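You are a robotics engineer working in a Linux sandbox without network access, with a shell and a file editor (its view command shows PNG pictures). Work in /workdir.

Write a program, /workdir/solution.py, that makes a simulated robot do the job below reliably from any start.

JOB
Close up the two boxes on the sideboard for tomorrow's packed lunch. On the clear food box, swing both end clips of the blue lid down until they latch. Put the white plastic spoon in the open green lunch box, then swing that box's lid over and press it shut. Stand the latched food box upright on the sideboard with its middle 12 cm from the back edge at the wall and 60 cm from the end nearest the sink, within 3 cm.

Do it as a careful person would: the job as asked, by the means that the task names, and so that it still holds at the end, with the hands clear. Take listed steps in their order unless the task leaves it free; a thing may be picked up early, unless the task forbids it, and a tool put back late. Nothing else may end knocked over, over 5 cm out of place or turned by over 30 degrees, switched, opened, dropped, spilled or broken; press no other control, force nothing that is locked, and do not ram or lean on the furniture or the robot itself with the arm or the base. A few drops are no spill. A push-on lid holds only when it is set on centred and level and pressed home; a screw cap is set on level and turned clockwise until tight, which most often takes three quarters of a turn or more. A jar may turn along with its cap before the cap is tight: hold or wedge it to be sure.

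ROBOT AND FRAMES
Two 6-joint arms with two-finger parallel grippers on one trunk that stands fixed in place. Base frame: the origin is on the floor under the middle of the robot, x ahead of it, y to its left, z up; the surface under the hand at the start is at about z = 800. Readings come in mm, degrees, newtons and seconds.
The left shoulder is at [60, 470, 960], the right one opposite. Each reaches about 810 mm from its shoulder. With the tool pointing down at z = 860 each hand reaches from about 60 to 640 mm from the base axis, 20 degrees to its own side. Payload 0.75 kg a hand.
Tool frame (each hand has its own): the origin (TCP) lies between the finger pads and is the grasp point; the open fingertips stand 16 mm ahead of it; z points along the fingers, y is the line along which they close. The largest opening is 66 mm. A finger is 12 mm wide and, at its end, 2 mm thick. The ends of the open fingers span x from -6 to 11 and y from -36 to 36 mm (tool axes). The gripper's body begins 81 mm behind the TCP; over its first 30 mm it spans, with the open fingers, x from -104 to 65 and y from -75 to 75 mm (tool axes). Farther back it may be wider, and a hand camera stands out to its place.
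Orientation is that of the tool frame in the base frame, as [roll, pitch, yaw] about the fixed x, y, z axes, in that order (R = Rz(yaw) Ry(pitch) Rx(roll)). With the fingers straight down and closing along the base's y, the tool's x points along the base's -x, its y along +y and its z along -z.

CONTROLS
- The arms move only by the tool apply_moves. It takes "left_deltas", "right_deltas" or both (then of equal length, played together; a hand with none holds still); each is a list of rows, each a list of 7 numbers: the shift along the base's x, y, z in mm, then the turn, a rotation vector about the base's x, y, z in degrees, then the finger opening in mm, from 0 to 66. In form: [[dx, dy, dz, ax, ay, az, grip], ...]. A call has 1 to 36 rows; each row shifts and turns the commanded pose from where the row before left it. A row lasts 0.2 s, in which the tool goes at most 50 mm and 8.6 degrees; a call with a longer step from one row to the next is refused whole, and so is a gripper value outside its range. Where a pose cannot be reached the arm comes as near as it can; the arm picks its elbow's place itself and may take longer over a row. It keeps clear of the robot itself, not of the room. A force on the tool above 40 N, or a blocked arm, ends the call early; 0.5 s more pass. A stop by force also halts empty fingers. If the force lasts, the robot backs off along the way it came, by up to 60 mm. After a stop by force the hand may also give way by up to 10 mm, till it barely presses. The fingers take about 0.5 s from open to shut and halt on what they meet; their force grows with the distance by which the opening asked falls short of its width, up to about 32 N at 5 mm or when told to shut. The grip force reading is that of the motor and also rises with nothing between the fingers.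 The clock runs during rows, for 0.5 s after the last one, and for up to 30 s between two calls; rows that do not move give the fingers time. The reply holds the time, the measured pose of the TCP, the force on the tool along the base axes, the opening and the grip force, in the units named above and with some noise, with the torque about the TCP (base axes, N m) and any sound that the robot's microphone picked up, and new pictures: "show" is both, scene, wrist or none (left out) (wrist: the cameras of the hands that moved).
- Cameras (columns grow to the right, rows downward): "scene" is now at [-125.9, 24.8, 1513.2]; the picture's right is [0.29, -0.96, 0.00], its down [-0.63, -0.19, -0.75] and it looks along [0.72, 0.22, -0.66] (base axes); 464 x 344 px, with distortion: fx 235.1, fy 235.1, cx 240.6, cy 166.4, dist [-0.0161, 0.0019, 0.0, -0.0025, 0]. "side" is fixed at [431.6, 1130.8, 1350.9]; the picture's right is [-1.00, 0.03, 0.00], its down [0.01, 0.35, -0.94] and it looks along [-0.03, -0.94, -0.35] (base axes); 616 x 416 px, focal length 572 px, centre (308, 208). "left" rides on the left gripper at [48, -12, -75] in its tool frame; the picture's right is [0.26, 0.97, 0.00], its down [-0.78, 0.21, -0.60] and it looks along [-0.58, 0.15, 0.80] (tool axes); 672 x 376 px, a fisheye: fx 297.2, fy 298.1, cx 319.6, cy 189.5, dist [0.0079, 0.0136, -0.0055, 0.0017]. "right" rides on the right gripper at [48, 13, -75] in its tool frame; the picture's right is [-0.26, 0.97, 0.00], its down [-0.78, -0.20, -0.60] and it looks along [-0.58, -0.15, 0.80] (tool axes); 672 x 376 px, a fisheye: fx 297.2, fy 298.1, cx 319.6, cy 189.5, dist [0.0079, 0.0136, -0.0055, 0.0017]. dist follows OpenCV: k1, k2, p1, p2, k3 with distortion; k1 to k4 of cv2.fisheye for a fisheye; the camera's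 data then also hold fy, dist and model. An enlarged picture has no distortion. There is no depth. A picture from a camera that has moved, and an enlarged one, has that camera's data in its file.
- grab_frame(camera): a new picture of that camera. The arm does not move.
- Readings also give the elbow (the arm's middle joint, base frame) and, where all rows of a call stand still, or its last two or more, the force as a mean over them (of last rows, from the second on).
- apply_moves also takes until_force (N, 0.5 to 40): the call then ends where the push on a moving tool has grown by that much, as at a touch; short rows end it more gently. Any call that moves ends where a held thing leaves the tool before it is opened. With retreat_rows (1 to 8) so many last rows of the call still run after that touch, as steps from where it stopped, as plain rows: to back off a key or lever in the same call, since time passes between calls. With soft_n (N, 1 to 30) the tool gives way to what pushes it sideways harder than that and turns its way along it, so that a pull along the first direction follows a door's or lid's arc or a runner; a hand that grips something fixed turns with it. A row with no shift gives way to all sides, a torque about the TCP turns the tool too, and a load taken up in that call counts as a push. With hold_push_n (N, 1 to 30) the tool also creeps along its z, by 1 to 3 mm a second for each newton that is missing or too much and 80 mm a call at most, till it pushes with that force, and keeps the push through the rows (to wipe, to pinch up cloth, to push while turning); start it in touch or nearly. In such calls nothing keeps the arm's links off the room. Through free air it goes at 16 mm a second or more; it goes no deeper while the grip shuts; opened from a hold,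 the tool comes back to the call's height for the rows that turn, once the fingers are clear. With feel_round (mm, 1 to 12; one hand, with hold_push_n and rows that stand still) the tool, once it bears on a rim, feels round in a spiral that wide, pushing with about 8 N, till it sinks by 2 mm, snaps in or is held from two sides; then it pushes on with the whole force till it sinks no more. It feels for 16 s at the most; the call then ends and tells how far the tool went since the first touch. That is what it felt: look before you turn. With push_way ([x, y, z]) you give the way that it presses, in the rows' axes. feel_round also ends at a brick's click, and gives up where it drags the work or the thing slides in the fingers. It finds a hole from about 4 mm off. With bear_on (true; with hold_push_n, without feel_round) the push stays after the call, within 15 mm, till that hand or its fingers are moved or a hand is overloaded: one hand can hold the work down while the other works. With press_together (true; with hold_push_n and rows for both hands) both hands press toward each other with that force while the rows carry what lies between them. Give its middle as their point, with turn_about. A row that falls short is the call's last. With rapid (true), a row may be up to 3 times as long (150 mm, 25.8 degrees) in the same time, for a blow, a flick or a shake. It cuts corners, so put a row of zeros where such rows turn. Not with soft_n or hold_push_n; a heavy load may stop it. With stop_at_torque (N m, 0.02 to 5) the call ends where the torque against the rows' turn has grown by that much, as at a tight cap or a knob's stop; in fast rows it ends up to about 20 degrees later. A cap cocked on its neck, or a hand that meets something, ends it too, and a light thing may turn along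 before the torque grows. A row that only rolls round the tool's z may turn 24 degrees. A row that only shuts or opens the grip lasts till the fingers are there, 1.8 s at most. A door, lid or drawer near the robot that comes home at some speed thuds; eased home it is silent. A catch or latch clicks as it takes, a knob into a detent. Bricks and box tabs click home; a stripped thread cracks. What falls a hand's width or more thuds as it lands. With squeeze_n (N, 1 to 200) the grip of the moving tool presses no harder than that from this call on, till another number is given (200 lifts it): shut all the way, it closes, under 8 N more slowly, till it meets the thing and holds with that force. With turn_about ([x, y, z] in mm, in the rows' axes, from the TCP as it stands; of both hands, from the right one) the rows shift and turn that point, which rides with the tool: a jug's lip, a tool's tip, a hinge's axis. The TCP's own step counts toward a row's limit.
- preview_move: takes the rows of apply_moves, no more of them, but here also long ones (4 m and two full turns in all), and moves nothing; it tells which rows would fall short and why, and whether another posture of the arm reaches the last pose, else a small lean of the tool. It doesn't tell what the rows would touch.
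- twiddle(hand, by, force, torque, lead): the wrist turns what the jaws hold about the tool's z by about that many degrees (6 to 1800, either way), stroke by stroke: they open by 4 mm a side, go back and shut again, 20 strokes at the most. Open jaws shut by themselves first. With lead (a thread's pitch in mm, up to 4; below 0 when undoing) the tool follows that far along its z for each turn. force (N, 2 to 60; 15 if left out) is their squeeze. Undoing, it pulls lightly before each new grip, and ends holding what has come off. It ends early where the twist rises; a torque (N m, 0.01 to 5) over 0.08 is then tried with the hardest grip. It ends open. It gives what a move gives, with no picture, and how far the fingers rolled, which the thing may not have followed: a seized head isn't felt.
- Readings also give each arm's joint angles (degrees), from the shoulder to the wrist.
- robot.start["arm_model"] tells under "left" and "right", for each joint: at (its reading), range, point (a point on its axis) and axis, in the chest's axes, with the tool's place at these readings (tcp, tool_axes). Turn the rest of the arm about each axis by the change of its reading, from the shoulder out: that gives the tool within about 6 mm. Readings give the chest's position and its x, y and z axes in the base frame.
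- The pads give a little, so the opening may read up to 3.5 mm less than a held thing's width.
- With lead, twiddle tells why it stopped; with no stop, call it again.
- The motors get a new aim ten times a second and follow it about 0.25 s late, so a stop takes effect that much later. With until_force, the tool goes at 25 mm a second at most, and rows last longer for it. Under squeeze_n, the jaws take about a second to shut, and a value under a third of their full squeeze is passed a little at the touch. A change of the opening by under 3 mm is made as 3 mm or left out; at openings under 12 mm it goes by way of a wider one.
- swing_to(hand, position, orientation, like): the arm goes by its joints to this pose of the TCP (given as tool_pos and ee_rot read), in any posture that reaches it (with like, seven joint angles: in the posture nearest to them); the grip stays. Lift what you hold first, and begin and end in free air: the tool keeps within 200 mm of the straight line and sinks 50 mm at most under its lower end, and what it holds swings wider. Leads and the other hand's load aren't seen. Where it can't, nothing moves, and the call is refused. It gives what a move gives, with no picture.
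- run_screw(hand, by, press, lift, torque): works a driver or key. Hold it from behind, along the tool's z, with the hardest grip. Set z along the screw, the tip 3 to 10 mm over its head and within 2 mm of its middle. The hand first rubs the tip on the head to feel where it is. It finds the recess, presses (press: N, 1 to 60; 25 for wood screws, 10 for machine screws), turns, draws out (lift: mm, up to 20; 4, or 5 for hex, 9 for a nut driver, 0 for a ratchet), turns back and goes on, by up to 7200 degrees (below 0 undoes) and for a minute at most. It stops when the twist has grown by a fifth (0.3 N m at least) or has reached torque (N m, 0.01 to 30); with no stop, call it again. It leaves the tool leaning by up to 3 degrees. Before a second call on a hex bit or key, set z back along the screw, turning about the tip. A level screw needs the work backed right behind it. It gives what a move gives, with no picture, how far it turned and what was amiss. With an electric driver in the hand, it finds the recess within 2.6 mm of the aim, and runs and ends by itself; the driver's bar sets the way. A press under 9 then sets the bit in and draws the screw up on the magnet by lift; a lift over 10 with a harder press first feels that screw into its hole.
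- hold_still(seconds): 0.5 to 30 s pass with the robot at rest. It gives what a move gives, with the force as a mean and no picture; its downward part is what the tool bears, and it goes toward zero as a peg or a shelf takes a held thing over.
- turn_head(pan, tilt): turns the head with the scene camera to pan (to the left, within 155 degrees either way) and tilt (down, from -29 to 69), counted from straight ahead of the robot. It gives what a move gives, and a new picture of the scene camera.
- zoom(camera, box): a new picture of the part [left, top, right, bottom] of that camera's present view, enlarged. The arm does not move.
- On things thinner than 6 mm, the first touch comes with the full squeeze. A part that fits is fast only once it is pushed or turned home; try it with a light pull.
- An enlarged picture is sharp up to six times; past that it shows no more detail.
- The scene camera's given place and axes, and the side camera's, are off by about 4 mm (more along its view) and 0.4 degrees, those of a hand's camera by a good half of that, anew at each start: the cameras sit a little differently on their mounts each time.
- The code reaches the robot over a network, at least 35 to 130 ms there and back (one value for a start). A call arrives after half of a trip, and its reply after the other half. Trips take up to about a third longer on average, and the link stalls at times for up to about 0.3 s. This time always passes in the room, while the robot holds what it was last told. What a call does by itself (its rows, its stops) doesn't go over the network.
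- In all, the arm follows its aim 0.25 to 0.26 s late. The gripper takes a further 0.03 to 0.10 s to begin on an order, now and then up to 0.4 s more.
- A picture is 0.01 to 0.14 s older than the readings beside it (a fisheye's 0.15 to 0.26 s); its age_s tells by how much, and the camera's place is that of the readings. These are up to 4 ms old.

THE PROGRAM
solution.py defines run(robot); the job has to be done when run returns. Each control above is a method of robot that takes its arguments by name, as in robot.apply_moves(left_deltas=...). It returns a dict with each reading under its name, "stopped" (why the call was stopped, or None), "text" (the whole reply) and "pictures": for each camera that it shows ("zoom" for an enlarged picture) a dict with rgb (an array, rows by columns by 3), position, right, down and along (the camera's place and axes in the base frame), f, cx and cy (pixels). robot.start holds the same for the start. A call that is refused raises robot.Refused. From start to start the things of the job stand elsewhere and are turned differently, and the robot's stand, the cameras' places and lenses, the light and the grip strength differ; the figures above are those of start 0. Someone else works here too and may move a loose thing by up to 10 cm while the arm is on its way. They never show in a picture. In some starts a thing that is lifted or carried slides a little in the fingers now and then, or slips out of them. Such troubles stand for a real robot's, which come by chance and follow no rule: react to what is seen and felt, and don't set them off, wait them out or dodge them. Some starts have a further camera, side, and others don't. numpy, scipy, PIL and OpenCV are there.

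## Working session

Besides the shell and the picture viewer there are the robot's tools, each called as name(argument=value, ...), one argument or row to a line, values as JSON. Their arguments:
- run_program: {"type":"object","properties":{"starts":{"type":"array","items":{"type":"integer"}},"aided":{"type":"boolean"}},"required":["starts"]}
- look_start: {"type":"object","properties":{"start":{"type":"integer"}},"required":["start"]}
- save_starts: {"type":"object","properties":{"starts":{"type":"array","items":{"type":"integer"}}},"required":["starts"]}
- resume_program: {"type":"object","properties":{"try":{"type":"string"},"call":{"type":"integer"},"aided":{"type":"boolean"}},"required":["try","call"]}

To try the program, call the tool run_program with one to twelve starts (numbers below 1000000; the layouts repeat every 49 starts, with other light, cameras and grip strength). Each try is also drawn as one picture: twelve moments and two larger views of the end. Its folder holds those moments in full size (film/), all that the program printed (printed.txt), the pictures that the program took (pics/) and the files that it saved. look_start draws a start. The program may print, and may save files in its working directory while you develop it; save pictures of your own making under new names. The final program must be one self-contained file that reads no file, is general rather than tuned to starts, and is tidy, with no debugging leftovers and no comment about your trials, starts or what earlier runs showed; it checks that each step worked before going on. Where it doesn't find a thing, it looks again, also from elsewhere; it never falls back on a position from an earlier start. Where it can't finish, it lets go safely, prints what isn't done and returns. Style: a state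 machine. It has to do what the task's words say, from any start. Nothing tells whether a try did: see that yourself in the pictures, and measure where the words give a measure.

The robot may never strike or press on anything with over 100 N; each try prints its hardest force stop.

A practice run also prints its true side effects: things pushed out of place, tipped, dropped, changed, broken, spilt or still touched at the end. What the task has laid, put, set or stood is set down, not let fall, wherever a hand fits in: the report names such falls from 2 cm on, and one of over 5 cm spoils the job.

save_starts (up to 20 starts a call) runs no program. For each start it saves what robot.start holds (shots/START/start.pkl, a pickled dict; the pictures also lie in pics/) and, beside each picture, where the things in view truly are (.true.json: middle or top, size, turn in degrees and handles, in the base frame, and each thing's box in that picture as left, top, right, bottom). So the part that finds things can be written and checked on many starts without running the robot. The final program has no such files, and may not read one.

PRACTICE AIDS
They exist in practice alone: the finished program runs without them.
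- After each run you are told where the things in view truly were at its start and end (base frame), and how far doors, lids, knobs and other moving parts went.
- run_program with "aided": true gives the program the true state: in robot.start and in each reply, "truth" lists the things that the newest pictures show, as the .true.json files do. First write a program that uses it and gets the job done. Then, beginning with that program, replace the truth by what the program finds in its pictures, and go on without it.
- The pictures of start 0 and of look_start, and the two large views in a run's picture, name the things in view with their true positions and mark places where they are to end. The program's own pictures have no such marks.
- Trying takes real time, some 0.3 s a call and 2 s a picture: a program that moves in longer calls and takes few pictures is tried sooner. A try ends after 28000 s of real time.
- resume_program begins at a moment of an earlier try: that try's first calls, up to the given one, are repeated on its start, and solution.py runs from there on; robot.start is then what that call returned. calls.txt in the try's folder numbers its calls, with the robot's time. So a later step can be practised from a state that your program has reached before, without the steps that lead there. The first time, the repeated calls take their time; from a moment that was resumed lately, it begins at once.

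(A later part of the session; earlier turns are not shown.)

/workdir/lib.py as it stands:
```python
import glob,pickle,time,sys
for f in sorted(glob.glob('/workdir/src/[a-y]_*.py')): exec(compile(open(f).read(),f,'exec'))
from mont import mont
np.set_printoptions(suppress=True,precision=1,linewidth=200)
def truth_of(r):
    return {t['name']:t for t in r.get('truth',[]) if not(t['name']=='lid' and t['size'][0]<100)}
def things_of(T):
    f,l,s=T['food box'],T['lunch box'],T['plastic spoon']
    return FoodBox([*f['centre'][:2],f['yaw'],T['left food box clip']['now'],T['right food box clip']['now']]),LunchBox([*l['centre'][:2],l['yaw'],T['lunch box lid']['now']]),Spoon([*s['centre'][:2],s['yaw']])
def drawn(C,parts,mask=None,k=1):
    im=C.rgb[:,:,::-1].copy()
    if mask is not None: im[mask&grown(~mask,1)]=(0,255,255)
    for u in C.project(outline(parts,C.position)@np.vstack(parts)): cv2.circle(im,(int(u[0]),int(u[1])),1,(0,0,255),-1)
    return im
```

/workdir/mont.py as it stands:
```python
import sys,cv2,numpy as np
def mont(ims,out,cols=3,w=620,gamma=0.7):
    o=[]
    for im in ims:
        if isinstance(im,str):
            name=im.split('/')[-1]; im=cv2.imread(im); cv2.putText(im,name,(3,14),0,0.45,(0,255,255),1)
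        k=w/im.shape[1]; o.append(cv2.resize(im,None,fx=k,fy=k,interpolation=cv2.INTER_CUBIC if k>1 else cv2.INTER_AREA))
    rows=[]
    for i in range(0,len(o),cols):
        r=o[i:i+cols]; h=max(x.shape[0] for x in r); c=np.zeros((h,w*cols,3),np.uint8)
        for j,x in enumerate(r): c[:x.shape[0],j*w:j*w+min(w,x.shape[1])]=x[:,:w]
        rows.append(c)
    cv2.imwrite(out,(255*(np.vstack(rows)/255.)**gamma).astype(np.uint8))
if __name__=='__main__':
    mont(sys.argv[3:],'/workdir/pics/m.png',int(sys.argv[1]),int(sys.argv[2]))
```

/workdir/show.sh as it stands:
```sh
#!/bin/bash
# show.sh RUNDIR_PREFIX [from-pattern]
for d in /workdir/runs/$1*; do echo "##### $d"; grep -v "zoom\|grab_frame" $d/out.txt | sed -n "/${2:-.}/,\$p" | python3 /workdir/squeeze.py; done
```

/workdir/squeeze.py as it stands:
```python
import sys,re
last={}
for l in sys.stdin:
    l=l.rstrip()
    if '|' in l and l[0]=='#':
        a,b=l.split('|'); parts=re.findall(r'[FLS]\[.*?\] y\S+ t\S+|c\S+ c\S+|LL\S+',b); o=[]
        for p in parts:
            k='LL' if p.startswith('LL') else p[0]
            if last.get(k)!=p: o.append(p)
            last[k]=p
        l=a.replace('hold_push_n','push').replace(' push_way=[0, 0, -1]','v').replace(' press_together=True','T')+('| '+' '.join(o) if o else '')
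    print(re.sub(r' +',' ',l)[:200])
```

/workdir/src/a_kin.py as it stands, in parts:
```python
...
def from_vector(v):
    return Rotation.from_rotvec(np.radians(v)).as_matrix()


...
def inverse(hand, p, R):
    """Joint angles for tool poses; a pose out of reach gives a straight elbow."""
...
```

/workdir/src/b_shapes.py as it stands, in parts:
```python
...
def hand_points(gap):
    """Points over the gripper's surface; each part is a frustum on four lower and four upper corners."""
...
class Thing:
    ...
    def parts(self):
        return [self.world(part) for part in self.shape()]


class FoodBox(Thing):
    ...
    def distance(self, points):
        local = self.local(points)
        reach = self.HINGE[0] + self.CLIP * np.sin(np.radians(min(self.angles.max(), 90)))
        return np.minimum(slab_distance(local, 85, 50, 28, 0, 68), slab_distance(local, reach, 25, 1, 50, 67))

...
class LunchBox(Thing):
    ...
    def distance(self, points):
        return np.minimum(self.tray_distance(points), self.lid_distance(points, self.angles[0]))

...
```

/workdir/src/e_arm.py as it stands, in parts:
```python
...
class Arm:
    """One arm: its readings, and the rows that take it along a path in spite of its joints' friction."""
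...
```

run_program(
  starts=[98,103,105,107,111,112],
  aided=true,
)

```text
start 98: the program ran to its end; ended at 226 s after 127 calls; force stops 1, the hardest at 40 N; side effects: lunch box was pushed out of place; picture: runs/014_start98/film.png
truly, at the start (base frame, mm): left food box clip middle [450.0, -167.0, 863.0], turned to 100.0 degrees (shut 0.0, open 100.0); right food box clip middle [450.0, 27.0, 863.0], turned to 100.0 degrees (shut 0.0, open 100.0); plastic spoon middle [382.0, 255.0, 806.0], turned -20.0 degrees; lunch box middle [555.0, 191.0, 821.0], turned -87.0 degrees; lunch box lid middle [667.0, 197.0, 910.0], turned to 105.0 degrees (shut 0.0, open 105.0); food box middle [450.0, -70.0, 830.0], turned 90.0 degrees; sideboard top top [488.0, -150.0, 800.0], turned -90.0 degrees; lid middle [450.0, -70.0, 859.0], turned 90.0 degrees; fragrant rice box middle [598.0, -310.0, 885.0], turned -90.0 degrees
truly, at the end (base frame, mm): left food box clip middle [466.0, -157.0, 852.0], turned to 0.0 degrees (shut 0.0, open 100.0); right food box clip middle [468.0, 13.0, 852.0], turned to 0.0 degrees (shut 0.0, open 100.0); plastic spoon middle [553.0, 115.0, 810.0], turned 95.0 degrees; lunch box middle [554.0, 118.0, 822.0], turned -58.0 degrees; lunch box lid middle [552.0, 116.0, 867.0], turned to -0.0 degrees (shut 0.0, open 105.0); food box middle [467.0, -72.0, 830.0], turned 89.0 degrees; sideboard top top [488.0, -150.0, 800.0], turned -90.0 degrees; lid middle [598.0, -450.0, 907.0], turned -95.0 degrees; napkin middle [449.0, -671.0, 801.0], its own corners [[297.0, -531.0, 801.0], [309.0, -812.0, 802.0], [592.0, -806.0, 801.0], [581.0, -524.0, 801.0]], 100% lying open; tea tin middle [598.0, -450.0, 856.0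], turned -95.0 degrees; cereal bowl middle [600.0, 470.0, 834.0], turned 90.0 degrees; fragrant rice box middle [598.0, -310.0, 885.0], turned -90.0 degrees; dial middle [640.0, -570.0, 848.0], turned to 0.0 degrees (shut 0.0, open 355.0)
truly, parts that move: left food box clip turns from 0 (shut) to 100 (open) degrees: 100 at the start, -0 to 100 on the way, 0 at the end; right food box clip turns from 0 (shut) to 100 (open) degrees: 100 at the start, -0 to 100 on the way, 0 at the end; lunch box lid turns from 0 (shut) to 105 (open) degrees: 105 at the start, -0 to 105 on the way, -0 at the end; dial turns from 0 (shut) to 355 (open) degrees: 0 at the start, 0 to 0 on the way, 0 at the end; top sideboard drawer slides from 0 (shut) to 308 (open) mm: 0 at the start, 0 to 0 on the way, 0 at the end; left sideboard door turns from 0 (shut) to 108 (open) degrees: 0 at the start, 0 to 0 on the way, 0 at the end

start 103: the program ran to its end; ended at 206 s after 101 calls; force stops 2, the hardest at 40 N; side effects: none; picture: runs/014_start103/film.png
truly, at the start (base frame, mm): left food box clip middle [500.0, -217.0, 863.0], turned to 100.0 degrees (shut 0.0, open 100.0); right food box clip middle [500.0, -23.0, 863.0], turned to 100.0 degrees (shut 0.0, open 100.0); plastic spoon middle [415.0, 240.0, 806.0], turned -25.0 degrees; lunch box middle [593.0, 159.0, 821.0], turned 80.0 degrees; lunch box lid middle [483.0, 178.0, 910.0], turned to 105.0 degrees (shut 0.0, open 105.0); food box middle [500.0, -120.0, 830.0], turned 90.0 degrees; sideboard top top [538.0, -200.0, 800.0], turned -90.0 degrees; lid middle [500.0, -120.0, 859.0], turned 90.0 degrees
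truly, at the end (base frame, mm): left food box clip middle [621.0, -178.0, 852.0], turned to 0.0 degrees (shut 0.0, open 100.0); right food box clip middle [647.0, -10.0, 852.0], turned to 0.0 degrees (shut 0.0, open 100.0); plastic spoon middle [595.0, 162.0, 810.0], turned -82.0 degrees; lunch box middle [591.0, 160.0, 822.0], turned 80.0 degrees; lunch box lid middle [594.0, 160.0, 867.0], turned to -0.0 degrees (shut 0.0, open 105.0); food box middle [634.0, -94.0, 830.0], turned 81.0 degrees; sideboard top top [538.0, -200.0, 800.0], turned -90.0 degrees; lid middle [648.0, -500.0, 907.0], turned -95.0 degrees; napkin middle [499.0, -721.0, 801.0], its own corners [[347.0, -581.0, 801.0], [359.0, -862.0, 802.0], [642.0, -856.0, 801.0], [631.0, -574.0, 801.0]], 100% lying open; tea tin middle [648.0, -500.0, 856.0], turned -95.0 degrees; fragrant rice box middle [648.0, -360.0, 885.0], turned -90.0 degrees; kettle switch middle [351.0, 903.0, 948.0], turned to 0.0 degrees (shut 0.0, open 14.0)
truly, parts that move: left food box clip turns from 0 (shut) to 100 (open) degrees: 100 at the start, 0 to 100 on the way, 0 at the end; right food box clip turns from 0 (shut) to 100 (open) degrees: 100 at the start, -0 to 100 on the way, 0 at the end; lunch box lid turns from 0 (shut) to 105 (open) degrees: 105 at the start, -0 to 105 on the way, -0 at the end; kettle switch turns from 0 (shut) to 14 (open) degrees: 0 at the start, 0 to 0 on the way, 0 at the end; top sideboard drawer slides from 0 (shut) to 308 (open) mm: 0 at the start, 0 to 0 on the way, 0 at the end; dial turns from 0 (shut) to 355 (open) degrees: 0 at the start, 0 to 0 on the way, 0 at the end; left sideboard door turns from 0 (shut) to 108 (open) degrees: 0 at the start, 0 to 0 on the way, 0 at the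 end

start 105: the program ran to its end; ended at 175 s after 94 calls; force stops 0; side effects: none; picture: runs/014_start105/film.png
truly, at the start (base frame, mm): left food box clip middle [450.0, -167.0, 863.0], turned to 100.0 degrees (shut 0.0, open 100.0); right food box clip middle [450.0, 28.0, 863.0], turned to 100.0 degrees (shut 0.0, open 100.0); plastic spoon middle [368.0, 388.0, 806.0], turned -2.0 degrees; lunch box middle [559.0, 163.0, 821.0], turned -179.0 degrees; lunch box lid middle [562.0, 51.0, 910.0], turned to 105.0 degrees (shut 0.0, open 105.0); food box middle [450.0, -70.0, 830.0], turned 90.0 degrees; lid middle [450.0, -70.0, 859.0], turned 90.0 degrees; fragrant rice box middle [598.0, -310.0, 885.0], turned -90.0 degrees
truly, at the end (base frame, mm): left food box clip middle [571.0, -122.0, 852.0], turned to 0.0 degrees (shut 0.0, open 100.0); right food box clip middle [581.0, 47.0, 852.0], turned to 0.0 degrees (shut 0.0, open 100.0); plastic spoon middle [560.0, 162.0, 810.0], turned -158.0 degrees; lunch box middle [559.0, 163.0, 822.0], turned -178.0 degrees; lunch box lid middle [559.0, 165.0, 867.0], turned to -0.0 degrees (shut 0.0, open 105.0); food box middle [576.0, -37.0, 830.0], turned 87.0 degrees; sideboard top top [488.0, -150.0, 800.0], turned -90.0 degrees; lid middle [598.0, -450.0, 907.0], turned -95.0 degrees; napkin middle [450.0, -671.0, 801.0], its own corners [[297.0, -531.0, 801.0], [309.0, -812.0, 802.0], [593.0, -805.0, 801.0], [581.0, -524.0, 801.0]], 100% lying open; tea tin middle [598.0, -450.0, 856.0], turned -95.0 degrees; cereal bowl middle [600.0, 470.0, 834.0], turned 90.0 degrees; fragrant rice box middle [598.0, -310.0, 885.0], turned -90.0 degrees; dial middle [640.0, -570.0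, 848.0], turned to 0.0 degrees (shut 0.0, open 355.0)
truly, parts that move: left food box clip turns from 0 (shut) to 100 (open) degrees: 100 at the start, -0 to 100 on the way, 0 at the end; right food box clip turns from 0 (shut) to 100 (open) degrees: 100 at the start, -0 to 100 on the way, 0 at the end; lunch box lid turns from 0 (shut) to 105 (open) degrees: 105 at the start, -0 to 105 on the way, -0 at the end; dial turns from 0 (shut) to 355 (open) degrees: 0 at the start, 0 to 0 on the way, 0 at the end; top sideboard drawer slides from 0 (shut) to 308 (open) mm: 0 at the start, 0 to 0 on the way, 0 at the end; left sideboard door turns from 0 (shut) to 108 (open) degrees: 0 at the start, 0 to 0 on the way, 0 at the end

start 107: the program ran to its end; ended at 194 s after 103 calls; force stops 7, the hardest at 40 N; side effects: food box clip right is still touched; food box clip left is still touched; picture: runs/014_start107/film.png
truly, at the start (base frame, mm): left food box clip middle [500.0, -167.0, 863.0], turned to 100.0 degrees (shut 0.0, open 100.0); right food box clip middle [500.0, 27.0, 863.0], turned to 100.0 degrees (shut 0.0, open 100.0); plastic spoon middle [403.0, 226.0, 806.0], turned 133.0 degrees; lunch box middle [572.0, 238.0, 821.0], turned 86.0 degrees; lunch box lid middle [460.0, 245.0, 910.0], turned to 105.0 degrees (shut 0.0, open 105.0); food box middle [500.0, -70.0, 830.0], turned 90.0 degrees; sideboard top top [538.0, -150.0, 800.0], turned -90.0 degrees; napkin middle [499.0, -671.0, 801.0], its own corners [[347.0, -531.0, 801.0], [359.0, -812.0, 802.0], [642.0, -806.0, 801.0], [631.0, -524.0, 801.0]], 100% lying open; lid middle [648.0, -450.0, 907.0], turned -95.0 degrees; dial middle [690.0, -570.0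, 848.0], turned to 0.0 degrees (shut 0.0, open 355.0); lid middle [500.0, -70.0, 859.0], turned 90.0 degrees; kitchen timer middle [690.0, -570.0, 817.0], turned 90.0 degrees; tea tin middle [648.0, -450.0, 856.0], turned -95.0 degrees
truly, at the end (base frame, mm): left food box clip middle [614.0, -96.0, 905.0], turned to 0.0 degrees (shut 0.0, open 100.0); right food box clip middle [573.0, 69.0, 905.0], turned to -0.0 degrees (shut 0.0, open 100.0); plastic spoon middle [403.0, 226.0, 806.0], turned 133.0 degrees; lunch box middle [572.0, 238.0, 821.0], turned 86.0 degrees; lunch box lid middle [460.0, 245.0, 910.0], turned to 105.0 degrees (shut 0.0, open 105.0); food box middle [593.0, -14.0, 883.0], turned 104.0 degrees; sideboard top top [538.0, -150.0, 800.0], turned -90.0 degrees; lid middle [593.0, -14.0, 912.0], turned 104.0 degrees; fragrant rice box middle [648.0, -310.0, 885.0], turned -90.0 degrees; top sideboard drawer middle [472.0, -150.0, 630.0], slid to 0.0 (shut 0.0, open 308.0); lid middle [648.0, -450.0, 907.0], turned -95.0 degrees; tea tin middle [648.0, -450.0, 856.0], turned -95.0 degrees; cereal bowl middle [650.0, 470.0, 834.0], turned 90.0 degrees
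truly, parts that move: left food box clip turns from 0 (shut) to 100 (open) degrees: 100 at the start, 0 to 100 on the way, 0 at the end; right food box clip turns from 0 (shut) to 100 (open) degrees: 100 at the start, -0 to 100 on the way, -0 at the end; lunch box lid turns from 0 (shut) to 105 (open) degrees: 105 at the start, 105 to 105 on the way, 105 at the end; dial turns from 0 (shut) to 355 (open) degrees: 0 at the start, 0 to 0 on the way, 0 at the end; top sideboard drawer slides from 0 (shut) to 308 (open) mm: 0 at the start, 0 to 0 on the way, 0 at the end

start 111: the program ran to its end; ended at 218 s after 110 calls; force stops 0; side effects: none; picture: runs/014_start111/film.png
truly, at the start (base frame, mm): left food box clip middle [550.0, -267.0, 863.0], turned to 100.0 degrees (shut 0.0, open 100.0); right food box clip middle [550.0, -73.0, 863.0], turned to 100.0 degrees (shut 0.0, open 100.0); plastic spoon middle [455.0, 92.0, 806.0], turned 118.0 degrees; lunch box middle [654.0, 73.0, 821.0], turned 152.0 degrees; lunch box lid middle [601.0, -25.0, 910.0], turned to 105.0 degrees (shut 0.0, open 105.0); food box middle [550.0, -170.0, 830.0], turned 90.0 degrees; sideboard top top [588.0, -250.0, 800.0], turned -90.0 degrees; lid middle [550.0, -170.0, 859.0], turned 90.0 degrees
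truly, at the end (base frame, mm): left food box clip middle [673.0, -232.0, 852.0], turned to 0.0 degrees (shut 0.0, open 100.0); right food box clip middle [673.0, -61.0, 852.0], turned to 0.0 degrees (shut 0.0, open 100.0); plastic spoon middle [660.0, 95.0, 810.0], turned 113.0 degrees; lunch box middle [666.0, 84.0, 822.0], turned 141.0 degrees; lunch box lid middle [667.0, 86.0, 867.0], turned to -0.0 degrees (shut 0.0, open 105.0); food box middle [673.0, -147.0, 830.0], turned 90.0 degrees; sideboard top top [588.0, -250.0, 800.0], turned -90.0 degrees; kettle switch middle [401.0, 853.0, 948.0], turned to 0.0 degrees (shut 0.0, open 14.0)
truly, parts that move: left food box clip turns from 0 (shut) to 100 (open) degrees: 100 at the start, -0 to 100 on the way, 0 at the end; right food box clip turns from 0 (shut) to 100 (open) degrees: 100 at the start, -0 to 100 on the way, 0 at the end; lunch box lid turns from 0 (shut) to 105 (open) degrees: 105 at the start, -0 to 105 on the way, -0 at the end; kettle switch turns from 0 (shut) to 14 (open) degrees: 0 at the start, 0 to 0 on the way, 0 at the end; top sideboard drawer slides from 0 (shut) to 308 (open) mm: 0 at the start, 0 to 0 on the way, 0 at the end; left sideboard door turns from 0 (shut) to 108 (open) degrees: 0 at the start, 0 to 0 on the way, 0 at the end

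start 112: the program ran to its end; ended at 180 s after 95 calls; force stops 2, the hardest at 40 N; side effects: plastic spoon was let fall 2 cm into its place; picture: runs/014_start112/film.png
truly, at the start (base frame, mm): left food box clip middle [450.0, -267.0, 863.0], turned to 100.0 degrees (shut 0.0, open 100.0); right food box clip middle [450.0, -73.0, 863.0], turned to 100.0 degrees (shut 0.0, open 100.0); plastic spoon middle [320.0, 111.0, 806.0], turned -83.0 degrees; lunch box middle [483.0, 25.0, 821.0], turned 2.0 degrees; lunch box lid middle [479.0, 137.0, 910.0], turned to 105.0 degrees (shut 0.0, open 105.0); food box middle [450.0, -170.0, 830.0], turned 90.0 degrees; lid middle [450.0, -170.0, 859.0], turned 90.0 degrees
truly, at the end (base frame, mm): left food box clip middle [573.0, -227.0, 852.0], turned to 0.0 degrees (shut 0.0, open 100.0); right food box clip middle [580.0, -58.0, 852.0], turned to 0.0 degrees (shut 0.0, open 100.0); plastic spoon middle [485.0, 22.0, 810.0], turned -149.0 degrees; lunch box middle [482.0, 25.0, 822.0], turned 2.0 degrees; lunch box lid middle [482.0, 22.0, 867.0], turned to -0.0 degrees (shut 0.0, open 105.0); food box middle [576.0, -142.0, 830.0], turned 87.0 degrees; sideboard top top [488.0, -250.0, 800.0], turned -90.0 degrees; lid middle [598.0, -550.0, 907.0], turned -95.0 degrees; fragrant rice box middle [598.0, -410.0, 885.0], turned -90.0 degrees; tea tin middle [598.0, -550.0, 856.0], turned -95.0 degrees; kettle switch middle [301.0, 853.0, 948.0], turned to 0.0 degrees (shut 0.0, open 14.0); cereal bowl middle [600.0, 370.0, 834.0], turned 90.0 degrees; napkin middle [449.0, -771.0, 801.0], its own corners [[297.0, -631.0, 801.0], [309.0, -912.0, 802.0], [592.0, -906.0, 801.0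], [581.0, -624.0, 801.0]], 100% lying open; kettle middle [398.0, 877.0, 1024.0], turned -90.0 degrees
truly, parts that move: left food box clip turns from 0 (shut) to 100 (open) degrees: 100 at the start, -0 to 100 on the way, 0 at the end; right food box clip turns from 0 (shut) to 100 (open) degrees: 100 at the start, 0 to 100 on the way, 0 at the end; lunch box lid turns from 0 (shut) to 105 (open) degrees: 105 at the start, -0 to 105 on the way, -0 at the end; kettle switch turns from 0 (shut) to 14 (open) degrees: 0 at the start, 0 to 0 on the way, 0 at the end; top sideboard drawer slides from 0 (shut) to 308 (open) mm: 0 at the start, 0 to 0 on the way, 0 at the end; dial turns from 0 (shut) to 355 (open) degrees: 0 at the start, 0 to 0 on the way, 0 at the end; left sideboard door turns from 0 (shut) to 108 (open) degrees: 0 at the start, 0 to 0 on the way, 0 at the end
```

```bash
cd /workdir; python3 brief.py 014; ./show.sh 014_start107 latch_clips | head -60
```

```text
014_start103 S LATCH [make room [-60. -60. 0.]] LATCH <#33p15 click> <#33p15 stop 9 (left hand): F 40 N> <#34p22 click> <#34p22 stop 5 (left hand): F 40 N> LATCH TAKE LAY SWING [push 35 pinch None] SWING PRESS <#84p12 click> PRESS STAND [off [166.4 84.2 0. ]] STAND [off [-7.8 -1.7 0. ]] [The job is done.]
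      F[500,-120,830] y90 t0 L[593,159,821] y80 t0 S[415,240,806] y-25 t0 c100.0 c100.0 LL105.0 
      F[634,-94,830] y81 t0 L[591,160,822] y80 t0 S[595,162,810] y-82 t0 c0.0 c0.0 LL-0.0
014_start105 S LATCH [make room [-30. 0. 0.]] LATCH <#31p15 click, click> LATCH TAKE LAY SWING [push 32 pinch None] SWING PRESS <#77p12 click> PRESS STAND [off [148.5 27.7 0. ]] STAND [off [-1.8 -8.1 0. ]] [The job is done.]
      F[450,-70,830] y90 t0 L[559,163,821] y-179 t0 S[368,388,806] y-2 t0 c100.0 c100.0 LL105.0 
      F[576,-37,830] y87 t0 L[559,163,822] y-178 t0 S[560,162,810] y-158 t0 c0.0 c0.0 LL-0.0
014_start107 S LATCH [make room [ 0. -30. 0.]] LATCH <#31p15 click> <#31p15 stop 9 (left hand): F 40 N> <#32p22 stop 6 (left hand): F 40 N> <#33p30 left hand out of reach, approached as far as the arm can: row 4 (row 4: joint 2 at its end> <#34 click> LATCH <#50p15 stop 10 (left hand): F 40 N> <#51p22 stop 7 (left hand): F 40 N> <#52p30 left hand out of reach, approached as far as the arm can: row 4 (row 4: joint 2 at its end> LATCH <#70p22 stop 4 (left hand): F 40 N> <#71p30 left hand out of reach, approached as far as the arm can: row 10 (row 10: joint 2 at its e> <#71p30 stop 10 (right hand): F 40 N> LATCH [make room [-60. 0. 0.]] LATCH [make room [0. 0. 0.]] <#100p15 stop 7 (left hand): F 40 N> <#101p22 left hand out of reach, approached as far as the arm can: row 6 (row 6: joint 2 at its end> <#102p30 left hand out of reach, approached as far as the arm can: row 1 (row 1: joint 2 at its end> [Not done: latching the food box; putting the spoon in the lunch box; shutting the lunch box; standing the food]
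      F[500,-70,830] y90 t0 L[572,238,821] y86 t0 S[403,226,806] y133 t0 c100.0 c100.0 LL105.0 
      F[593,-14,883] y104 t2 L[572,238,821] y86 t0 S[403,226,806] y133 t0 c0.0 c-0.0 LL105.0
014_start111 S LATCH [make room [-60. 120. 0.]] LATCH [make room [-30. -30. 0.]] LATCH <#44p15 click, click> LATCH TAKE LAY SWING [push 34 pinch None] SWING PRESS <#93p12 click> PRESS STAND [off [187.5 -83.7 0. ]] STAND [off [-0.4 -3.2 0. ]] [The job is done.]
      F[550,-170,830] y90 t0 L[654,73,821] y152 t0 S[455,92,806] y118 t0 c100.0 c100.0 LL105.0 
      F[673,-147,830] y90 t0 L[666,84,822] y141 t0 S[660,95,810] y113 t0 c0.0 c0.0 LL-0.0
014_start112 S LATCH [make room [ 0. -30. 0.]] LATCH <#31p15 click> <#31p15 stop 5 (left hand): F 40 N> <#32p22 click> <#32p22 stop 5 (left hand): F 40 N> LATCH TAKE LAY SWING [push 35 pinch None] SWING PRESS <#78p12 click> PRESS STAND [off [104.8 52.4 0. ]] STAND [off [-1.4 -5.1 0. ]] [The job is done.]
      F[450,-170,830] y90 t0 L[483,25,821] y2 t0 S[320,111,806] y-83 t0 c100.0 c100.0 LL105.0 
      F[576,-142,830] y87 t0 L[482,25,822] y2 t0 S[485,22,810] y-149 t0 c0.0 c0.0 LL-0.0
014_start98 S LATCH <#20p15 click> <#21p22 click> <#21p22 stop 5 (left hand): F 40 N> LATCH TAKE LAY [Looking again: the lunch box is not where it was.] LAY SWING [push None pinch 25] <#69 stop 8 (left hand): the held thing left the tool; the commanded pose is now the measured o> SWING [push 7 pinch 25] SWING [push 25 pinch None] SWING PRESS <#107p12 click> PRESS STAND [off [108. 24.9 0. ]] [Looking again: the hands cannot get at the food box.] STAND [off [108. 24.9 0. ]] [Looking again: the hands cannot get at the food box.] STAND [off [108. 25. 0.]] [Looking again: the hands cannot get at the food box.] STAND [off [108. 25. 0.]] [Looking again: the hands cannot get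 at the food box.] STAND [off [108. 24.8 0. ]] [Looking again: the hands cannot get at the food box.] STAND [off [108. 25. 0.]] [Looking again: the hands cannot get at the food box.] [Not done: standing the food box in its place.]
      F[450,-70,830] y90 t0 L[555,191,821] y-87 t0 S[382,255,806] y-20 t0 c100.0 c100.0 LL105.0 
      F[467,-72,830] y89 t0 L[554,118,822] y-58 t0 S[553,115,810] y95 t0 c0.0 c0.0 LL-0.0
##### /workdir/runs/014_start107
== latch_clips
make room [ 0. -30. 0.]
#8 t15 r27 [462,-69,920] F[-11,-13,2] g50 | F[500,-70,830] y90 t0 L[572,238,821] y86 t0 S[403,226,806] y133 t0 c100.0 c100.0 LL105.0
align right food box [ 1.3 5.2 -1.8 0. 0.4 0.2] 0.99 0.61 [ 54. 45. 62. -32. 58. 68.]
#10 t17 r6 [507,-72,946] F[-17,-18,-5] g50 
align right food box [ 2.5 5.9 -0.6 0.3 -0. 0. ] 0.98 0.57 [ 46. 55. 36. -15. 76. 49.]
#12 t19 r6 [505,-76,892] F[-1,1,6] g50 
#13 t20 r4 [506,-75,892] F[-16,-16,1] g50 
#14 t22 r7 [509,-72,884] F[3,4,12] g50 push=7v | F[503,-69,830] y89 t0
#15 t24 r7 [504,-98,883] F[2,5,9] g50 push=7v | F[498,-96,830] y88 t0
#16 t26 r5 [503,-104,912] F[0,1,-8] g50 
== latch_clips
#17 t32 r27 [264,-483,1058] F[-7,3,-6] g50 
seen scene food box [503.7 -93.7 87.6 100. 98.3] 0.99 1.00
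seen scene lunch box [581.4 243.3 84.9 105. ] 0.98 1.00
#21 t40 l29 [509,23,946] F[-23,17,-4] g0 r29 [497,-212,908] F[-14,-5,3] g0 
align left food box [ 6.5 7. 2.2 -2.1 0.8 1.1] 0.98 0.62 [-37. 57. 37. -30. 66. 57.]
align right food box [ 3. -6.8 0.4 0. -0.5 -1. ] 0.98 0.68 [ 12. 41. 86. 69. 62. -115.]
#24 t42 l5 [498,16,912] F[0,1,4] g0 r5 [496,-206,908] F[2,-1,-8] g0 
align left food box [ 7.4 7.1 2.3 -2.2 0.8 1.4] 0.97 0.42 [-39. 58. 40. -27. 63. 59.]
align right food box [ 2.5 -6. 1.8 0.1 -0.6 -1.1] 0.98 0.43 [ 16. 39. 81. 52. 59. -101.]
#27 t45 l6 [499,11,882] F[3,-1,5] g0 r6 [494,-201,883] F[-5,0,4] g0 | c94.0 c97.4
#28 t46 r5 [495,-200,880] F[-14,-3,3] g0 | c82.7 c97.1
#29 t48 l5 [499,12,853] F[4,-2,5] g0 r5 [497,-202,852] F[2,0,6] g0 | c18.7 c32.2
#30 t50 l6 [504,3,852] F[-21,20,1] g0 r6 [500,-194,850] F[-14,-8,4] g0 | F[502,-94,834] y88 t4 c10.1 c9.8
#31 t52 l10 [518,0,846] F[9,-7,0] g0 r10 [509,-193,848] F[3,2,0] g0 push=15T | F[513,-93,830] y86 t0 c10.7 c-0.0
 ! heard: click
 ! stopped in row 9 (left hand): the force on the tool passed its limit at 40 N (the readings are from after the stop); the commanded pose is now the measured one
#32 t54 l10 [533,-1,834] F[25,-20,-2] g0 r10 [520,-193,848] F[9,4,-1] g0 push=22T | F[528,-96,830] y84 t0 c5.6 c0.0
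 ! stopped in row 6 (left hand): the force on the tool passed its limit at 40 N (the readings are from after the stop); the commanded pose is now the measured one
#33 t55 l10 [550,-2,850] F[-4,14,4] g0 r10 [529,-191,850] F[-16,-19,2] g0 push=30T | F[541,-94,836] y82 t3 c5.6 c-0.0
 ! left hand out of reach, approached as far as the arm can: row 4 (row 4: joint 2 at its end (1 is at the shoulder); short by 0.0 mm and 0.0 degrees)
#34 t58 l12 [486,-8,916] F[23,-20,-1] g0 r12 [493,-182,917] F[17,5,-5] g0 | F[513,-82,830] y83 t0 c0.0 c0.0
 ! heard: click
== latch_clips
#35 t65 l28 [259,470,1062] F[10,-2,5] g0 r28 [266,-471,1054] F[3,2,-8] g0 
seen scene food box [519. -80.8 82.4 2.1 11.8] 0.99 1.00
seen scene lunch box [581.3 243.3 84.9 105. ] 0.98 1.00
#39 t74 l28 [528,36,898] F[5,-4,4] g0 r28 [502,-200,906] F[-14,-4,3] g0 
align left food box [ 5.9 8.8 5.1 -2.5 1.2 0.7] 0.98 0.53 [-35. 60. 40. -29. 60. -3.]
align right food box [ 2.1 -7.4 0.1 0. -0.6 -1.4] 0.98 0.68 [ 14. 40. 87. 72. 56. -114.]
#42 t76 l5 [523,21,911] F[-1,1,-8] g0 r5 [501,-190,907] F[2,-1,-7] g0 
align left food box [ 6.2 9.5 4.2 -2. 1.2 1. ] 0.98 0.52 [-37. 60. 37. -26. 61. -5.]
align right food box [ 2. -6.2 1.3 0.2 -0.7 -1.3] 0.99 0.47 [ 18. 39. 81. 54. 54. -96.]
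#45 t78 l6 [520,19,886] F[4,-2,5] g0 r6 [500,-187,886] F[2,0,5] g0 
#46 t80 l6 [524,20,879] F[-22,16,0] g0 r6 [502,-186,879] F[-13,-4,3] g0 
#47 t82 l5 [520,19,853] F[-1,0,4] g0 r5 [502,-188,852] F[3,1,6] g0 
#48 t83 l4 [523,18,851] F[-20,15,1] g0 
#49 t85 l6 [522,11,852] F[-21,19,1] g0 r6 [508,-180,850] F[-14,-9,2] g0 | F[514,-84,831] y82 t1 c-0.0 c-0.0
#50 t88 l10 [537,9,852] F[-3,2,-1] g0 r10 [518,-180,848] F[3,2,1] g0 push=15T | F[527,-84,830] y81 t0
 ! stopped in row 10 (left hand): the force on the tool passed its limit at 40 N (the readings are from after the stop); the commanded pose is now the measured one
#51 t90 l10 [562,10,852] F[25,-19,3] g0 r10 [531,-177,847] F[8,3,-1] g0 push=22T | F[546,-82,831] y77 t1 c0.0 c-0.0
 ! stopped in row 7 (left hand): the force on the tool passed its limit at 40 N (the readings are from after the stop); the commanded pose is now the measured one
#52 t91 l10 [573,9,854] F[-3,13,3] g0 r10 [544,-175,850] F[-16,-19,3] g0 push=30T | F[557,-81,833] y77 t1 c-0.0 c-0.0
 ! left hand out of reach, approached as far as the arm can: row 4 (row 4: joint 2 at its end (1 is at the shoulder); short by 0.0 mm and 0.0 degrees)
#53 t94 l12 [525,16,911] F[32,-15,-1] g0 r12 [496,-173,913] F[14,0,-7] g0 | F[506,-76,893] y76 t3
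== latch_clips
#54 t101 l27 [244,453,1065] F[11,-2,5] g0 r27 [264,-467,1058] F[10,-1,4] g0 | F[565,-36,830] y79 t0 c0.0 c0.0
seen scene food box [571.7 -33.4 78.4 5.7 1.3] 0.99 1.00Exception ignored on flushing sys.stdout:
BrokenPipeError: [Errno 32] Broken pipe
```

```bash
cd /workdir && ./show.sh 014_start98 lay_spoon 2>/dev/null | sed -n '1,62p' | grep -v "seen scene food"; echo; ./show.sh 014_start111 2>/dev/null | grep -n "L\[\|==\|make" | cut -c1-150 | head -24;  ./show.sh 014_start112 lay_spoon 2>/dev/null | head -14
```

```text
##### /workdir/runs/014_start98
== lay_spoon
#37 t65 l34 [570,155,917] F[-24,13,-3] g7 | F[467,-72,830] y89 t0 L[548,132,822] y-73 t0 S[575,141,911] y115 t25 c0.0 c0.0 LL105.0
align left lunch box [11.4 -4.9 -2.6 -0.4 -3. 0.6] 0.82 0.17 [ -27. 55. 42. -16. 70. -136.]
Looking again: the lunch box is not where it was.
#39 t72 l26 [393,253,872] F[14,-10,-4] g7 | S[383,255,863] y-20 t7
seen scene lunch box [555.7 135.4 286.2 105. ] 0.99 0.67
== lay_spoon
#43 t78 l22 [548,198,955] F[-24,16,-6] g7 | S[550,188,946] y87 t14
align left lunch box [ 2.2 3.5 1.1 0.3 -3.3 2.8] 0.92 0.27 [ -31. 52. 38. 5. 85. -117.]
#45 t80 l8 [549,146,888] F[-16,11,0] g7 | S[550,135,879] y85 t14
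align left lunch box [ 3.6 4. 0.5 0.5 -3.5 3. ] 0.89 0.09 [ -34. 63. 29. 2. 84. -118.]
#47 t82 l5 [550,145,850] F[9,-7,4] g7 | S[551,134,841] y84 t14
#48 t84 l4 [552,146,851] F[-9,7,-6] g7 | S[552,135,842] y84 t14
#49 t85 l4 [551,145,851] F[21,-14,0] g7 | S[551,134,842] y84 t14
#50 t86 l4 [550,145,851] F[16,-10,-2] g7 
#51 t88 l4 [550,144,851] F[8,-4,-4] g7 | S[551,133,842] y84 t14
#52 t90 l6 [552,142,836] F[8,-4,5] g7 | S[552,132,827] y83 t15
#53 t91 l3 [551,143,836] F[-20,13,-4] g20 | S[548,129,810] y82 t0
#54 t94 l8 [553,143,891] F[-4,3,-9] g20 
#55 t99 l24 [509,162,945] F[16,-10,-2] g66 
align left lunch box [ 9.7 2.6 -1.5 0.2 -2.6 1.6] 0.93 0.46 [-33. 49. 44. -5. 83. 4.]
seen left spoon [558.8 131.8 80.9] 0.96 0.98
== swing_lid
#57 t106 l29 [256,476,1058] F[-10,1,-8] g66 
seen scene lunch box [555.5 136.3 286.2 105. ] 0.99 0.95
push None pinch 25
#61 t114 l31 [580,251,973] F[-18,12,-3] g36 
align left lunch box [ 6.6 -4.1 3.4 -0.7 -2. 0.7] 0.96 0.58 [-31. 40. 60. 26. 61. 125.]
#63 t116 l5 [575,254,972] F[18,-11,0] g36 
align left lunch box [ 5.3 -6.4 3.6 -1.2 -1.8 -0.2] 0.96 0.56 [-34. 35. 73. 43. 50. 110.]
#65 t118 l3 [575,258,977] F[0,1,-9] g36 
#66 t120 l7 [613,270,944] F[-18,8,0] g36 
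#67 t121 l5 [614,269,938] F[-17,11,-1] g36 
#68 t125 l3 [614,268,938] F[-17,11,1] g5 squeeze_n=3 | L[548,134,822] y-73 t0 S[548,131,810] y82 t0
#69 t128 l11 [576,258,939] F[-2,1,0] g3 | L[552,123,822] y-65 t0 S[551,119,810] y89 t0 LL95.0
 ! stopped in row 8 (left hand): the held thing left the tool; the commanded pose is now the measured one
#70 t129 l3 [576,258,939] F[-3,1,0] g36 squeeze_n=200 | L[551,123,822] y-65 t0 S[550,120,810] y89 t0 LL99.5
#71 t131 l8 [520,239,964] F[9,-7,-8] g36 
== swing_lid
#72 t138 l32 [260,484,1048] F[13,0,5] g36 
seen scene lunch box [557.8 126.9 294.2 102.1] 0.99 0.93
push 7 pinch 25
#76 t147 l31 [533,229,968] F[-16,12,-3] g36 
align left lunch box [10.4 0.8 4.7 -1.5 -1.1 0.5] 0.95 0.32 [-37. 37. 65. 30. 66. -71.]
#78 t149 l7 [549,240,968] F[5,-4,2] g36 
align left lunch box [12.4 -1.5 4.1 -1.8 -1.1 0.3] 0.99 0.15 [-41. 36. 79. 62. 57. -95.]
#80 t151 l3 [548,242,974] F[0,1,-10] g36 
#81 t153 l7 [589,262,947] F[-15,10,0] g36 
#82 t154 l5 [590,261,944] F[-8,5,3] g36 
#83 t158 l3 [590,259,942] F[-9,6,2] g5 squeeze_n=3 | L[551,121,822] y-65 t0 S[551,118,810] y88 t0 LL99.3
#84 t161 l11 [543,242,944] F[3,-2,5] g3 | L[554,117,822] y-57 t0 S[552,115,810] y95 t0 LL78.3
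#85 t163 l3 [543,242,944] F[0,0,0] g36 squeeze_n=200 | L[552,118,822] y-58 t0 S[550,115,810] y95 t0 LL96.1
#86 t165 l7 [495,220,946] F[12,-12,-8] g36 
== swing_lid
#87 t175 l29 [251,477,1049] F[10,-1,8] g36 
seen scene lunch box [559.3 122.1 301.6 98.1] 0.99 0.94
push 25 pinch None

2:== survey
3:#1 t4 l19 [264,481,1044] F[-2,-2,4] g66 r19 [263,-481,1043] F[-1,2,6] g66 | F[550,-170,830] y90 t0 L[654,73,821] y152 t0 S[455,92,806] y118 t0 c100.
9:== latch_clips
10:make room [-60. 120. 0.]
17:#14 t28 r19 [506,-53,883] F[-10,-18,11] g50 push=7v | F[504,-54,830] y91 t0 L[663,85,821] y142 t0 c100.0 c99.8
19:== latch_clips
23:make room [-30. -30. 0.]
29:#25 t50 r7 [510,-53,883] F[12,12,16] g50 push=7v | F[505,-53,830] y91 t0 L[663,86,821] y141 t0
32:== latch_clips
48:#44 t80 l10 [476,13,832] F[-17,29,8] g0 r10 [486,-176,847] F[-16,-23,7] g0 push=15T | F[488,-78,830] y88 t0 L[664,85,822] y141 t0 c-0.0 c-0.0
51:== latch_clips
55:== take_spoon
65:== lay_spoon
74:#67 t128 l6 [647,94,826] F[-8,4,7] g7 | L[664,85,822] y142 t0 S[658,96,818] y114 t16
80:== swing_lid
92:#83 t165 l27 [564,60,1001] F[17,-17,-6] g0 | L[664,85,822] y141 t0 LL2.4
93:== swing_lid
97:== press_lid
103:#93 t183 l12 [670,132,893] F[11,-6,16] g0 push=12v | L[667,83,822] y141 t0 S[662,93,810] y112 t0 LL-0.0
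105:#94 t185 l6 [664,136,934] F[-30,16,-4] g0 | L[666,84,822] y141 t0 S[660,95,810] y113 t0
106:== press_lid
110:== stand_food_box
120:== stand_food_box
##### /workdir/runs/014_start112
== lay_spoon
#48 t90 r32 [433,-5,920] F[-11,-14,2] g7 | F[471,-199,830] y87 t0 L[483,25,821] y2 t0 S[433,2,911] y-146 t2 c0.0 c0.0 LL105.0
align right lunch box [-5.4 9. 0.2 1.4 -0.4 0. ] 0.99 0.30 [ 57. 41. 72. -31. 34. 43.]
#50 t92 r7 [487,19,905] F[-20,-25,-4] g7 | S[487,24,895] y-148 t15
align right lunch box [-5.3 7.9 0.7 1. -0.7 -0.2] 0.98 0.09 [ 52. 61. 35. -11. 60. 23.]
#52 t94 r5 [486,20,871] F[-3,-1,4] g7 | S[485,25,861] y-148 t15
#53 t96 r6 [488,20,843] F[4,6,6] g7 | S[487,25,833] y-148 t14
#54 t97 r3 [488,20,843] F[-4,-5,-1] g20 | L[483,25,822] y2 t0 S[487,23,810] y-149 t0
#55 t100 r8 [489,22,898] F[-3,-3,-9] g20 
#56 t102 r8 [446,-28,941] F[19,23,1] g66 
align right lunch box [-4.5 7.8 0.5 1.3 -1.3 -1.1] 0.89 0.53 [48. 52. 41. 1. 73. -2.]
seen right spoon [489.6 30.6 210.9] 0.96 1.00
== swing_lid
```

```bash
cd /workdir && ./show.sh 014_start98 take_spoon 2>/dev/null | sed -n '1,14p'; cat > t13.py <<'EOF'
from lib import *
log=pickle.load(open(sys.argv[1]+'/log.pkl','rb')); n=int(sys.argv[2]); h=sys.argv[3]
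T={}
for c,r in log[:n]: T.update(truth_of(r))
F,L,S=things_of(T); A=Arm(h,log[n-1][1]); p,R=A.p,A.R
held=(np.vstack(S.parts())+[0,0,T['plastic spoon']['centre'][2]-806]-p)@R
for i,row in enumerate(log[n][0][1][h+'_deltas']):
    p=p+row[:3]; R=from_vector(row[3:6])@R; q=inverse(h,p,R)
    if i%2==0: print(i,p,q.round(),'hand %.0f spoon %.0f food %.0f'%(L.distance(hand_points(8)@R.T+p).min(),L.distance(held@R.T+p).min(),F.distance(hand_points(8)@R.T+p).min()))
print(log[n][1]['left_joint angles'])
EOF
python3 t13.py runs/014_start98 37 left; ls runs/014_start98/film
```

```text
##### /workdir/runs/014_start98
== take_spoon
seen scene spoon [389.4 260.2 340.3] 0.95 1.00
#28 t47 l17 [446,239,863] F[-14,9,1] g28 | F[467,-72,830] y89 t0 L[548,132,822] y-73 t0 S[382,255,806] y-20 t0 c0.0 c0.0 LL105.0
align left spoon [ 9.4 3.3 2. 0.5 -1.5 0.5] 0.97 0.40 [-31. 38. 80. -0. 63. -11.]
#30 t49 l6 [392,253,868] F[15,-8,-2] g28 
align left spoon [ 9.3 3.8 2.1 0.5 -1.6 1. ] 0.95 0.50 [-33. 29. 93. -1. 59. -12.]
#32 t51 l5 [392,251,830] F[3,-2,7] g28 
#33 t52 l4 [391,252,825] F[0,0,5] g28 
#34 t54 l5 [393,252,817] F[5,-3,20] g28 
#35 t55 l3 [394,255,817] F[-1,4,16] g8 | S[383,257,806] y-20 t0
#36 t57 l7 [394,253,867] F[-1,1,-11] g8 | S[383,255,856] y-20 t1
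== lay_spoon
#37 t65 l34 [570,155,917] F[-24,13,-3] g7 | S[575,141,911] y115 t25
0 [385.5 288.3 864. ] [-29.  28.  96.   1.  61. -13.] hand 93 spoon 51 food 212
2 [370.4 346.1 867.8] [-24.  24. 101.   5.  65. -18.] hand 111 spoon 116 food 258
4 [348.3 399.9 873.4] [-19.  21. 106.   9.  69. -22.] hand 152 spoon 181 food 306
6 [340.9 428.5 873.4] [-15.  22. 107.  11.  72. -28.] hand 166 spoon 219 food 331
8 [345.7 437.7 877.6] [-13.  22. 105.  11.  73. -36.] hand 172 spoon 234 food 339
10 [350.2 447.2 881.9] [-12.  22. 104.  11.  75. -45.] hand 183 spoon 249 food 345
12 [363.4 445.6 884.8] [-10.  23. 101.   9.  75. -54.] hand 176 spoon 241 food 347
14 [376.9 445.7 888. ] [ -9.  25.  98.   8.  76. -64.] hand 176 spoon 216 food 354
16 [394.9 440.3 890.4] [ -9.  26.  94.   7.  76. -74.] hand 175 spoon 187 food 360
18 [417.  426.8 892.1] [ -9.  29.  90.   5.  76. -83.] hand 154 spoon 151 food 346
20 [438.8 415.2 894.1] [ -9.  31.  86.   2.  76. -93.] hand 139 spoon 121 food 340
22 [472.1 387.8 895.3] [ -11.   34.   79.   -1.   74. -104.] hand 115 spoon 81 food 322
24 [501.9 359.4 897.7] [ -12.   38.   73.   -4.   73. -116.] hand 86 spoon 53 food 301
26 [529.3 304.2 898. ] [ -16.   42.   66.   -9.   70. -120.] hand 50 spoon 42 food 261
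28 [549.8 246.2 900.2] [ -20.   46.   60.  -13.   67. -125.] hand 14 spoon 42 food 225
30 [562.8 186.6 904.5] [ -24.   50.   53.  -18.   63. -130.] hand 4 spoon 32 food 173
32 [566.5 156.5 907.3] [ -26.   52.   50.  -20.   62. -132.] hand 9 spoon 31 food 148
[26.8, 43.4, 0.0, 52.9, 16.0, 69.5, 136.0]
00_0s.png
01_21s.png
02_41s.png
03_65s.png
04_84s.png
05_106s.png
06_129s.png
07_147s.png
08_185s.png
09_220s.png
10_222s.png
11_226s.png
```

```bash
cd /workdir && python3 t13.py runs/014_start98 28 left | cut -c1-100; ./show.sh 014_start98 2>/dev/null | grep -B8 "== take_spoon" | cut -c1-160; cat runs/014_start98/printed.txt | head; head -c 600 runs/014_start98/calls.txt; python3 - <<'EOF'
import pickle
log=pickle.load(open('/workdir/runs/014_start98/log.pkl','rb'))
for n in range(20,31):
    print(n,log[n][0][0],log[n][1].get('t'),[(t['name'],t['centre'],t['yaw']) for t in log[n][1].get('truth',[]) if t['name']=='lunch box'])
EOF
```

```text
#21 t31 l10 [470,27,850] F[3,-2,-2] g0 r10 [463,-168,842] F[-3,-2,-1] g0 push=22T | F[467,-71,831] y89 t0 c-0.0 c-0.0
 ! heard: click
 ! stopped in row 5 (left hand): the force on the tool passed its limit at 40 N (the readings are from after the stop); the commanded pose is now the measured o
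#22 t34 l11 [451,45,919] F[16,-10,-3] g0 r11 [452,-181,916] F[-2,0,-9] g0 | F[467,-72,830] y89 t0 c0.0 c0.0
== latch_clips
#23 t41 l32 [262,474,1062] F[10,0,5] g0 r32 [259,-478,1044] F[-10,1,-7] g0 
seen scene food box [473.9 -68.7 89.4 1.6 4.8] 0.99 1.00
seen scene lunch box [563. 194.6 273.6 105. ] 0.99 1.00
== take_spoon
1 4.2 s apply_moves
2 5.4 s turn_head
3 5.5 s grab_frame
4 5.9 s zoom
5 6.3 s zoom
6 7.0 s zoom
7 7.2 s zoom
8 14.7 s apply_moves
9 14.7 s grab_frame
10 14.9 s grab_frame
11 16.6 s apply_moves
12 16.7 s grab_frame
13 16.9 s grab_frame
14 18.7 s apply_moves
15 20.5 s apply_moves
16 21.9 s apply_moves
17 23.5 s apply_moves
18 24.9 s apply_moves
19 26.7 s apply_moves
20 29.3 s apply_moves
21 30.9 s apply_moves
22 33.7 s apply_moves
23 40.8 s apply_moves
24 40.9 s grab_frame
25 41.3 s zoom
26 41.6 s zoom
27 42.4 s zoom
28 47.3 s apply_moves
29 47.4 s grab_frame
30 49.2 s apply_moves
31 49.3 s grab20 apply_moves 29.3 [('lunch box', [555.0, 191.0, 821.0], -87.0)]
21 apply_moves 30.9 [('lunch box', [555.0, 191.0, 821.0], -87.0)]
22 apply_moves 33.7 [('lunch box', [555.0, 191.0, 821.0], -87.0)]
23 apply_moves 40.8 [('lunch box', [555.0, 191.0, 821.0], -87.0)]
24 grab_frame None [('lunch box', [555.0, 191.0, 821.0], -87.0)]
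25 zoom None [('lunch box', [555.0, 191.0, 821.0], -87.0)]
26 zoom None [('lunch box', [555.0, 191.0, 821.0], -87.0)]
27 zoom None [('lunch box', [555.0, 191.0, 821.0], -87.0)]
28 apply_moves 47.3 [('lunch box', [548.0, 132.0, 822.0], -73.0)]
29 grab_frame None [('lunch box', [548.0, 132.0, 822.0], -73.0)]
30 apply_moves 49.2 [('lunch box', [548.0, 132.0, 822.0], -73.0)]Traceback (most recent call last):
  File "/workdir/t13.py", line 5, in <module>
    F,L,S=things_of(T); A=Arm(h,log[n-1][1]); p,R=A.p,A.R
                          ~~~^^^^^^^^^^^^^^^
  File "/workdir/src/e_arm.py", line 12, in __init__
    self.read(reply)
    ~~~~~~~~~^^^^^^^
  File "/workdir/src/e_arm.py", line 16, in read
    self.p = np.array(reply[f"{self.name}_tool_pos"], float)
                      ~~~~~^^^^^^^^^^^^^^^^^^^^^^^^^
KeyError: 'left_tool_pos'
```

```bash
cd /workdir && sed -i "s/A=Arm(h,log\[n-1\]\[1\])/A=Arm(h,[r for c,r in log[:n] if 'left_tool_pos' in r][-1])/" t13.py && python3 t13.py runs/014_start98 28 left | cut -c1-100; python3 mont.py 2 600 runs/014_start98/film/02_41s.png runs/014_start98/film/03_65s.png runs/014_start98/film/07_147s.png runs/014_start98/film/11_226s.png
```

```text
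0 [ 286.6  465.3 1057.4] [ -2. -14. 104.   0.  89.   3.] hand 330 spoon 10 food 483
2 [ 328.1  440.9 1043.2] [ -6.  -6. 100.  -0.  85.   1.] hand 284 spoon 8 food 446
4 [ 367.7  409.7 1021.4] [-11.   3.  96.  -0.  81.  -2.] hand 233 spoon 29 food 401
6 [397.  378.1 997.4] [-15.  10.  92.  -0.  77.  -3.] hand 186 spoon 53 food 358
8 [421.  342.8 968.5] [-19.  18.  88.  -0.  74.  -5.] hand 137 spoon 82 food 311
10 [438.1 306.6 936.6] [-23.  25.  85.  -0.  70.  -7.] hand 92 spoon 119 food 262
12 [448.6 270.9 902.9] [-27.  32.  81.  -0.  67.  -9.] hand 52 spoon 159 food 213
14 [453.2 234.9 865.9] [-31.  39.  78.  -0.  64. -10.] hand 26 spoon 206 food 163
16 [453.2 234.9 865.9] [-31.  39.  78.  -0.  64. -10.] hand 26 spoon 206 food 163
[30.8, 26.4, 0.0, 91.3, 0.2, 63.0, 10.9]
```

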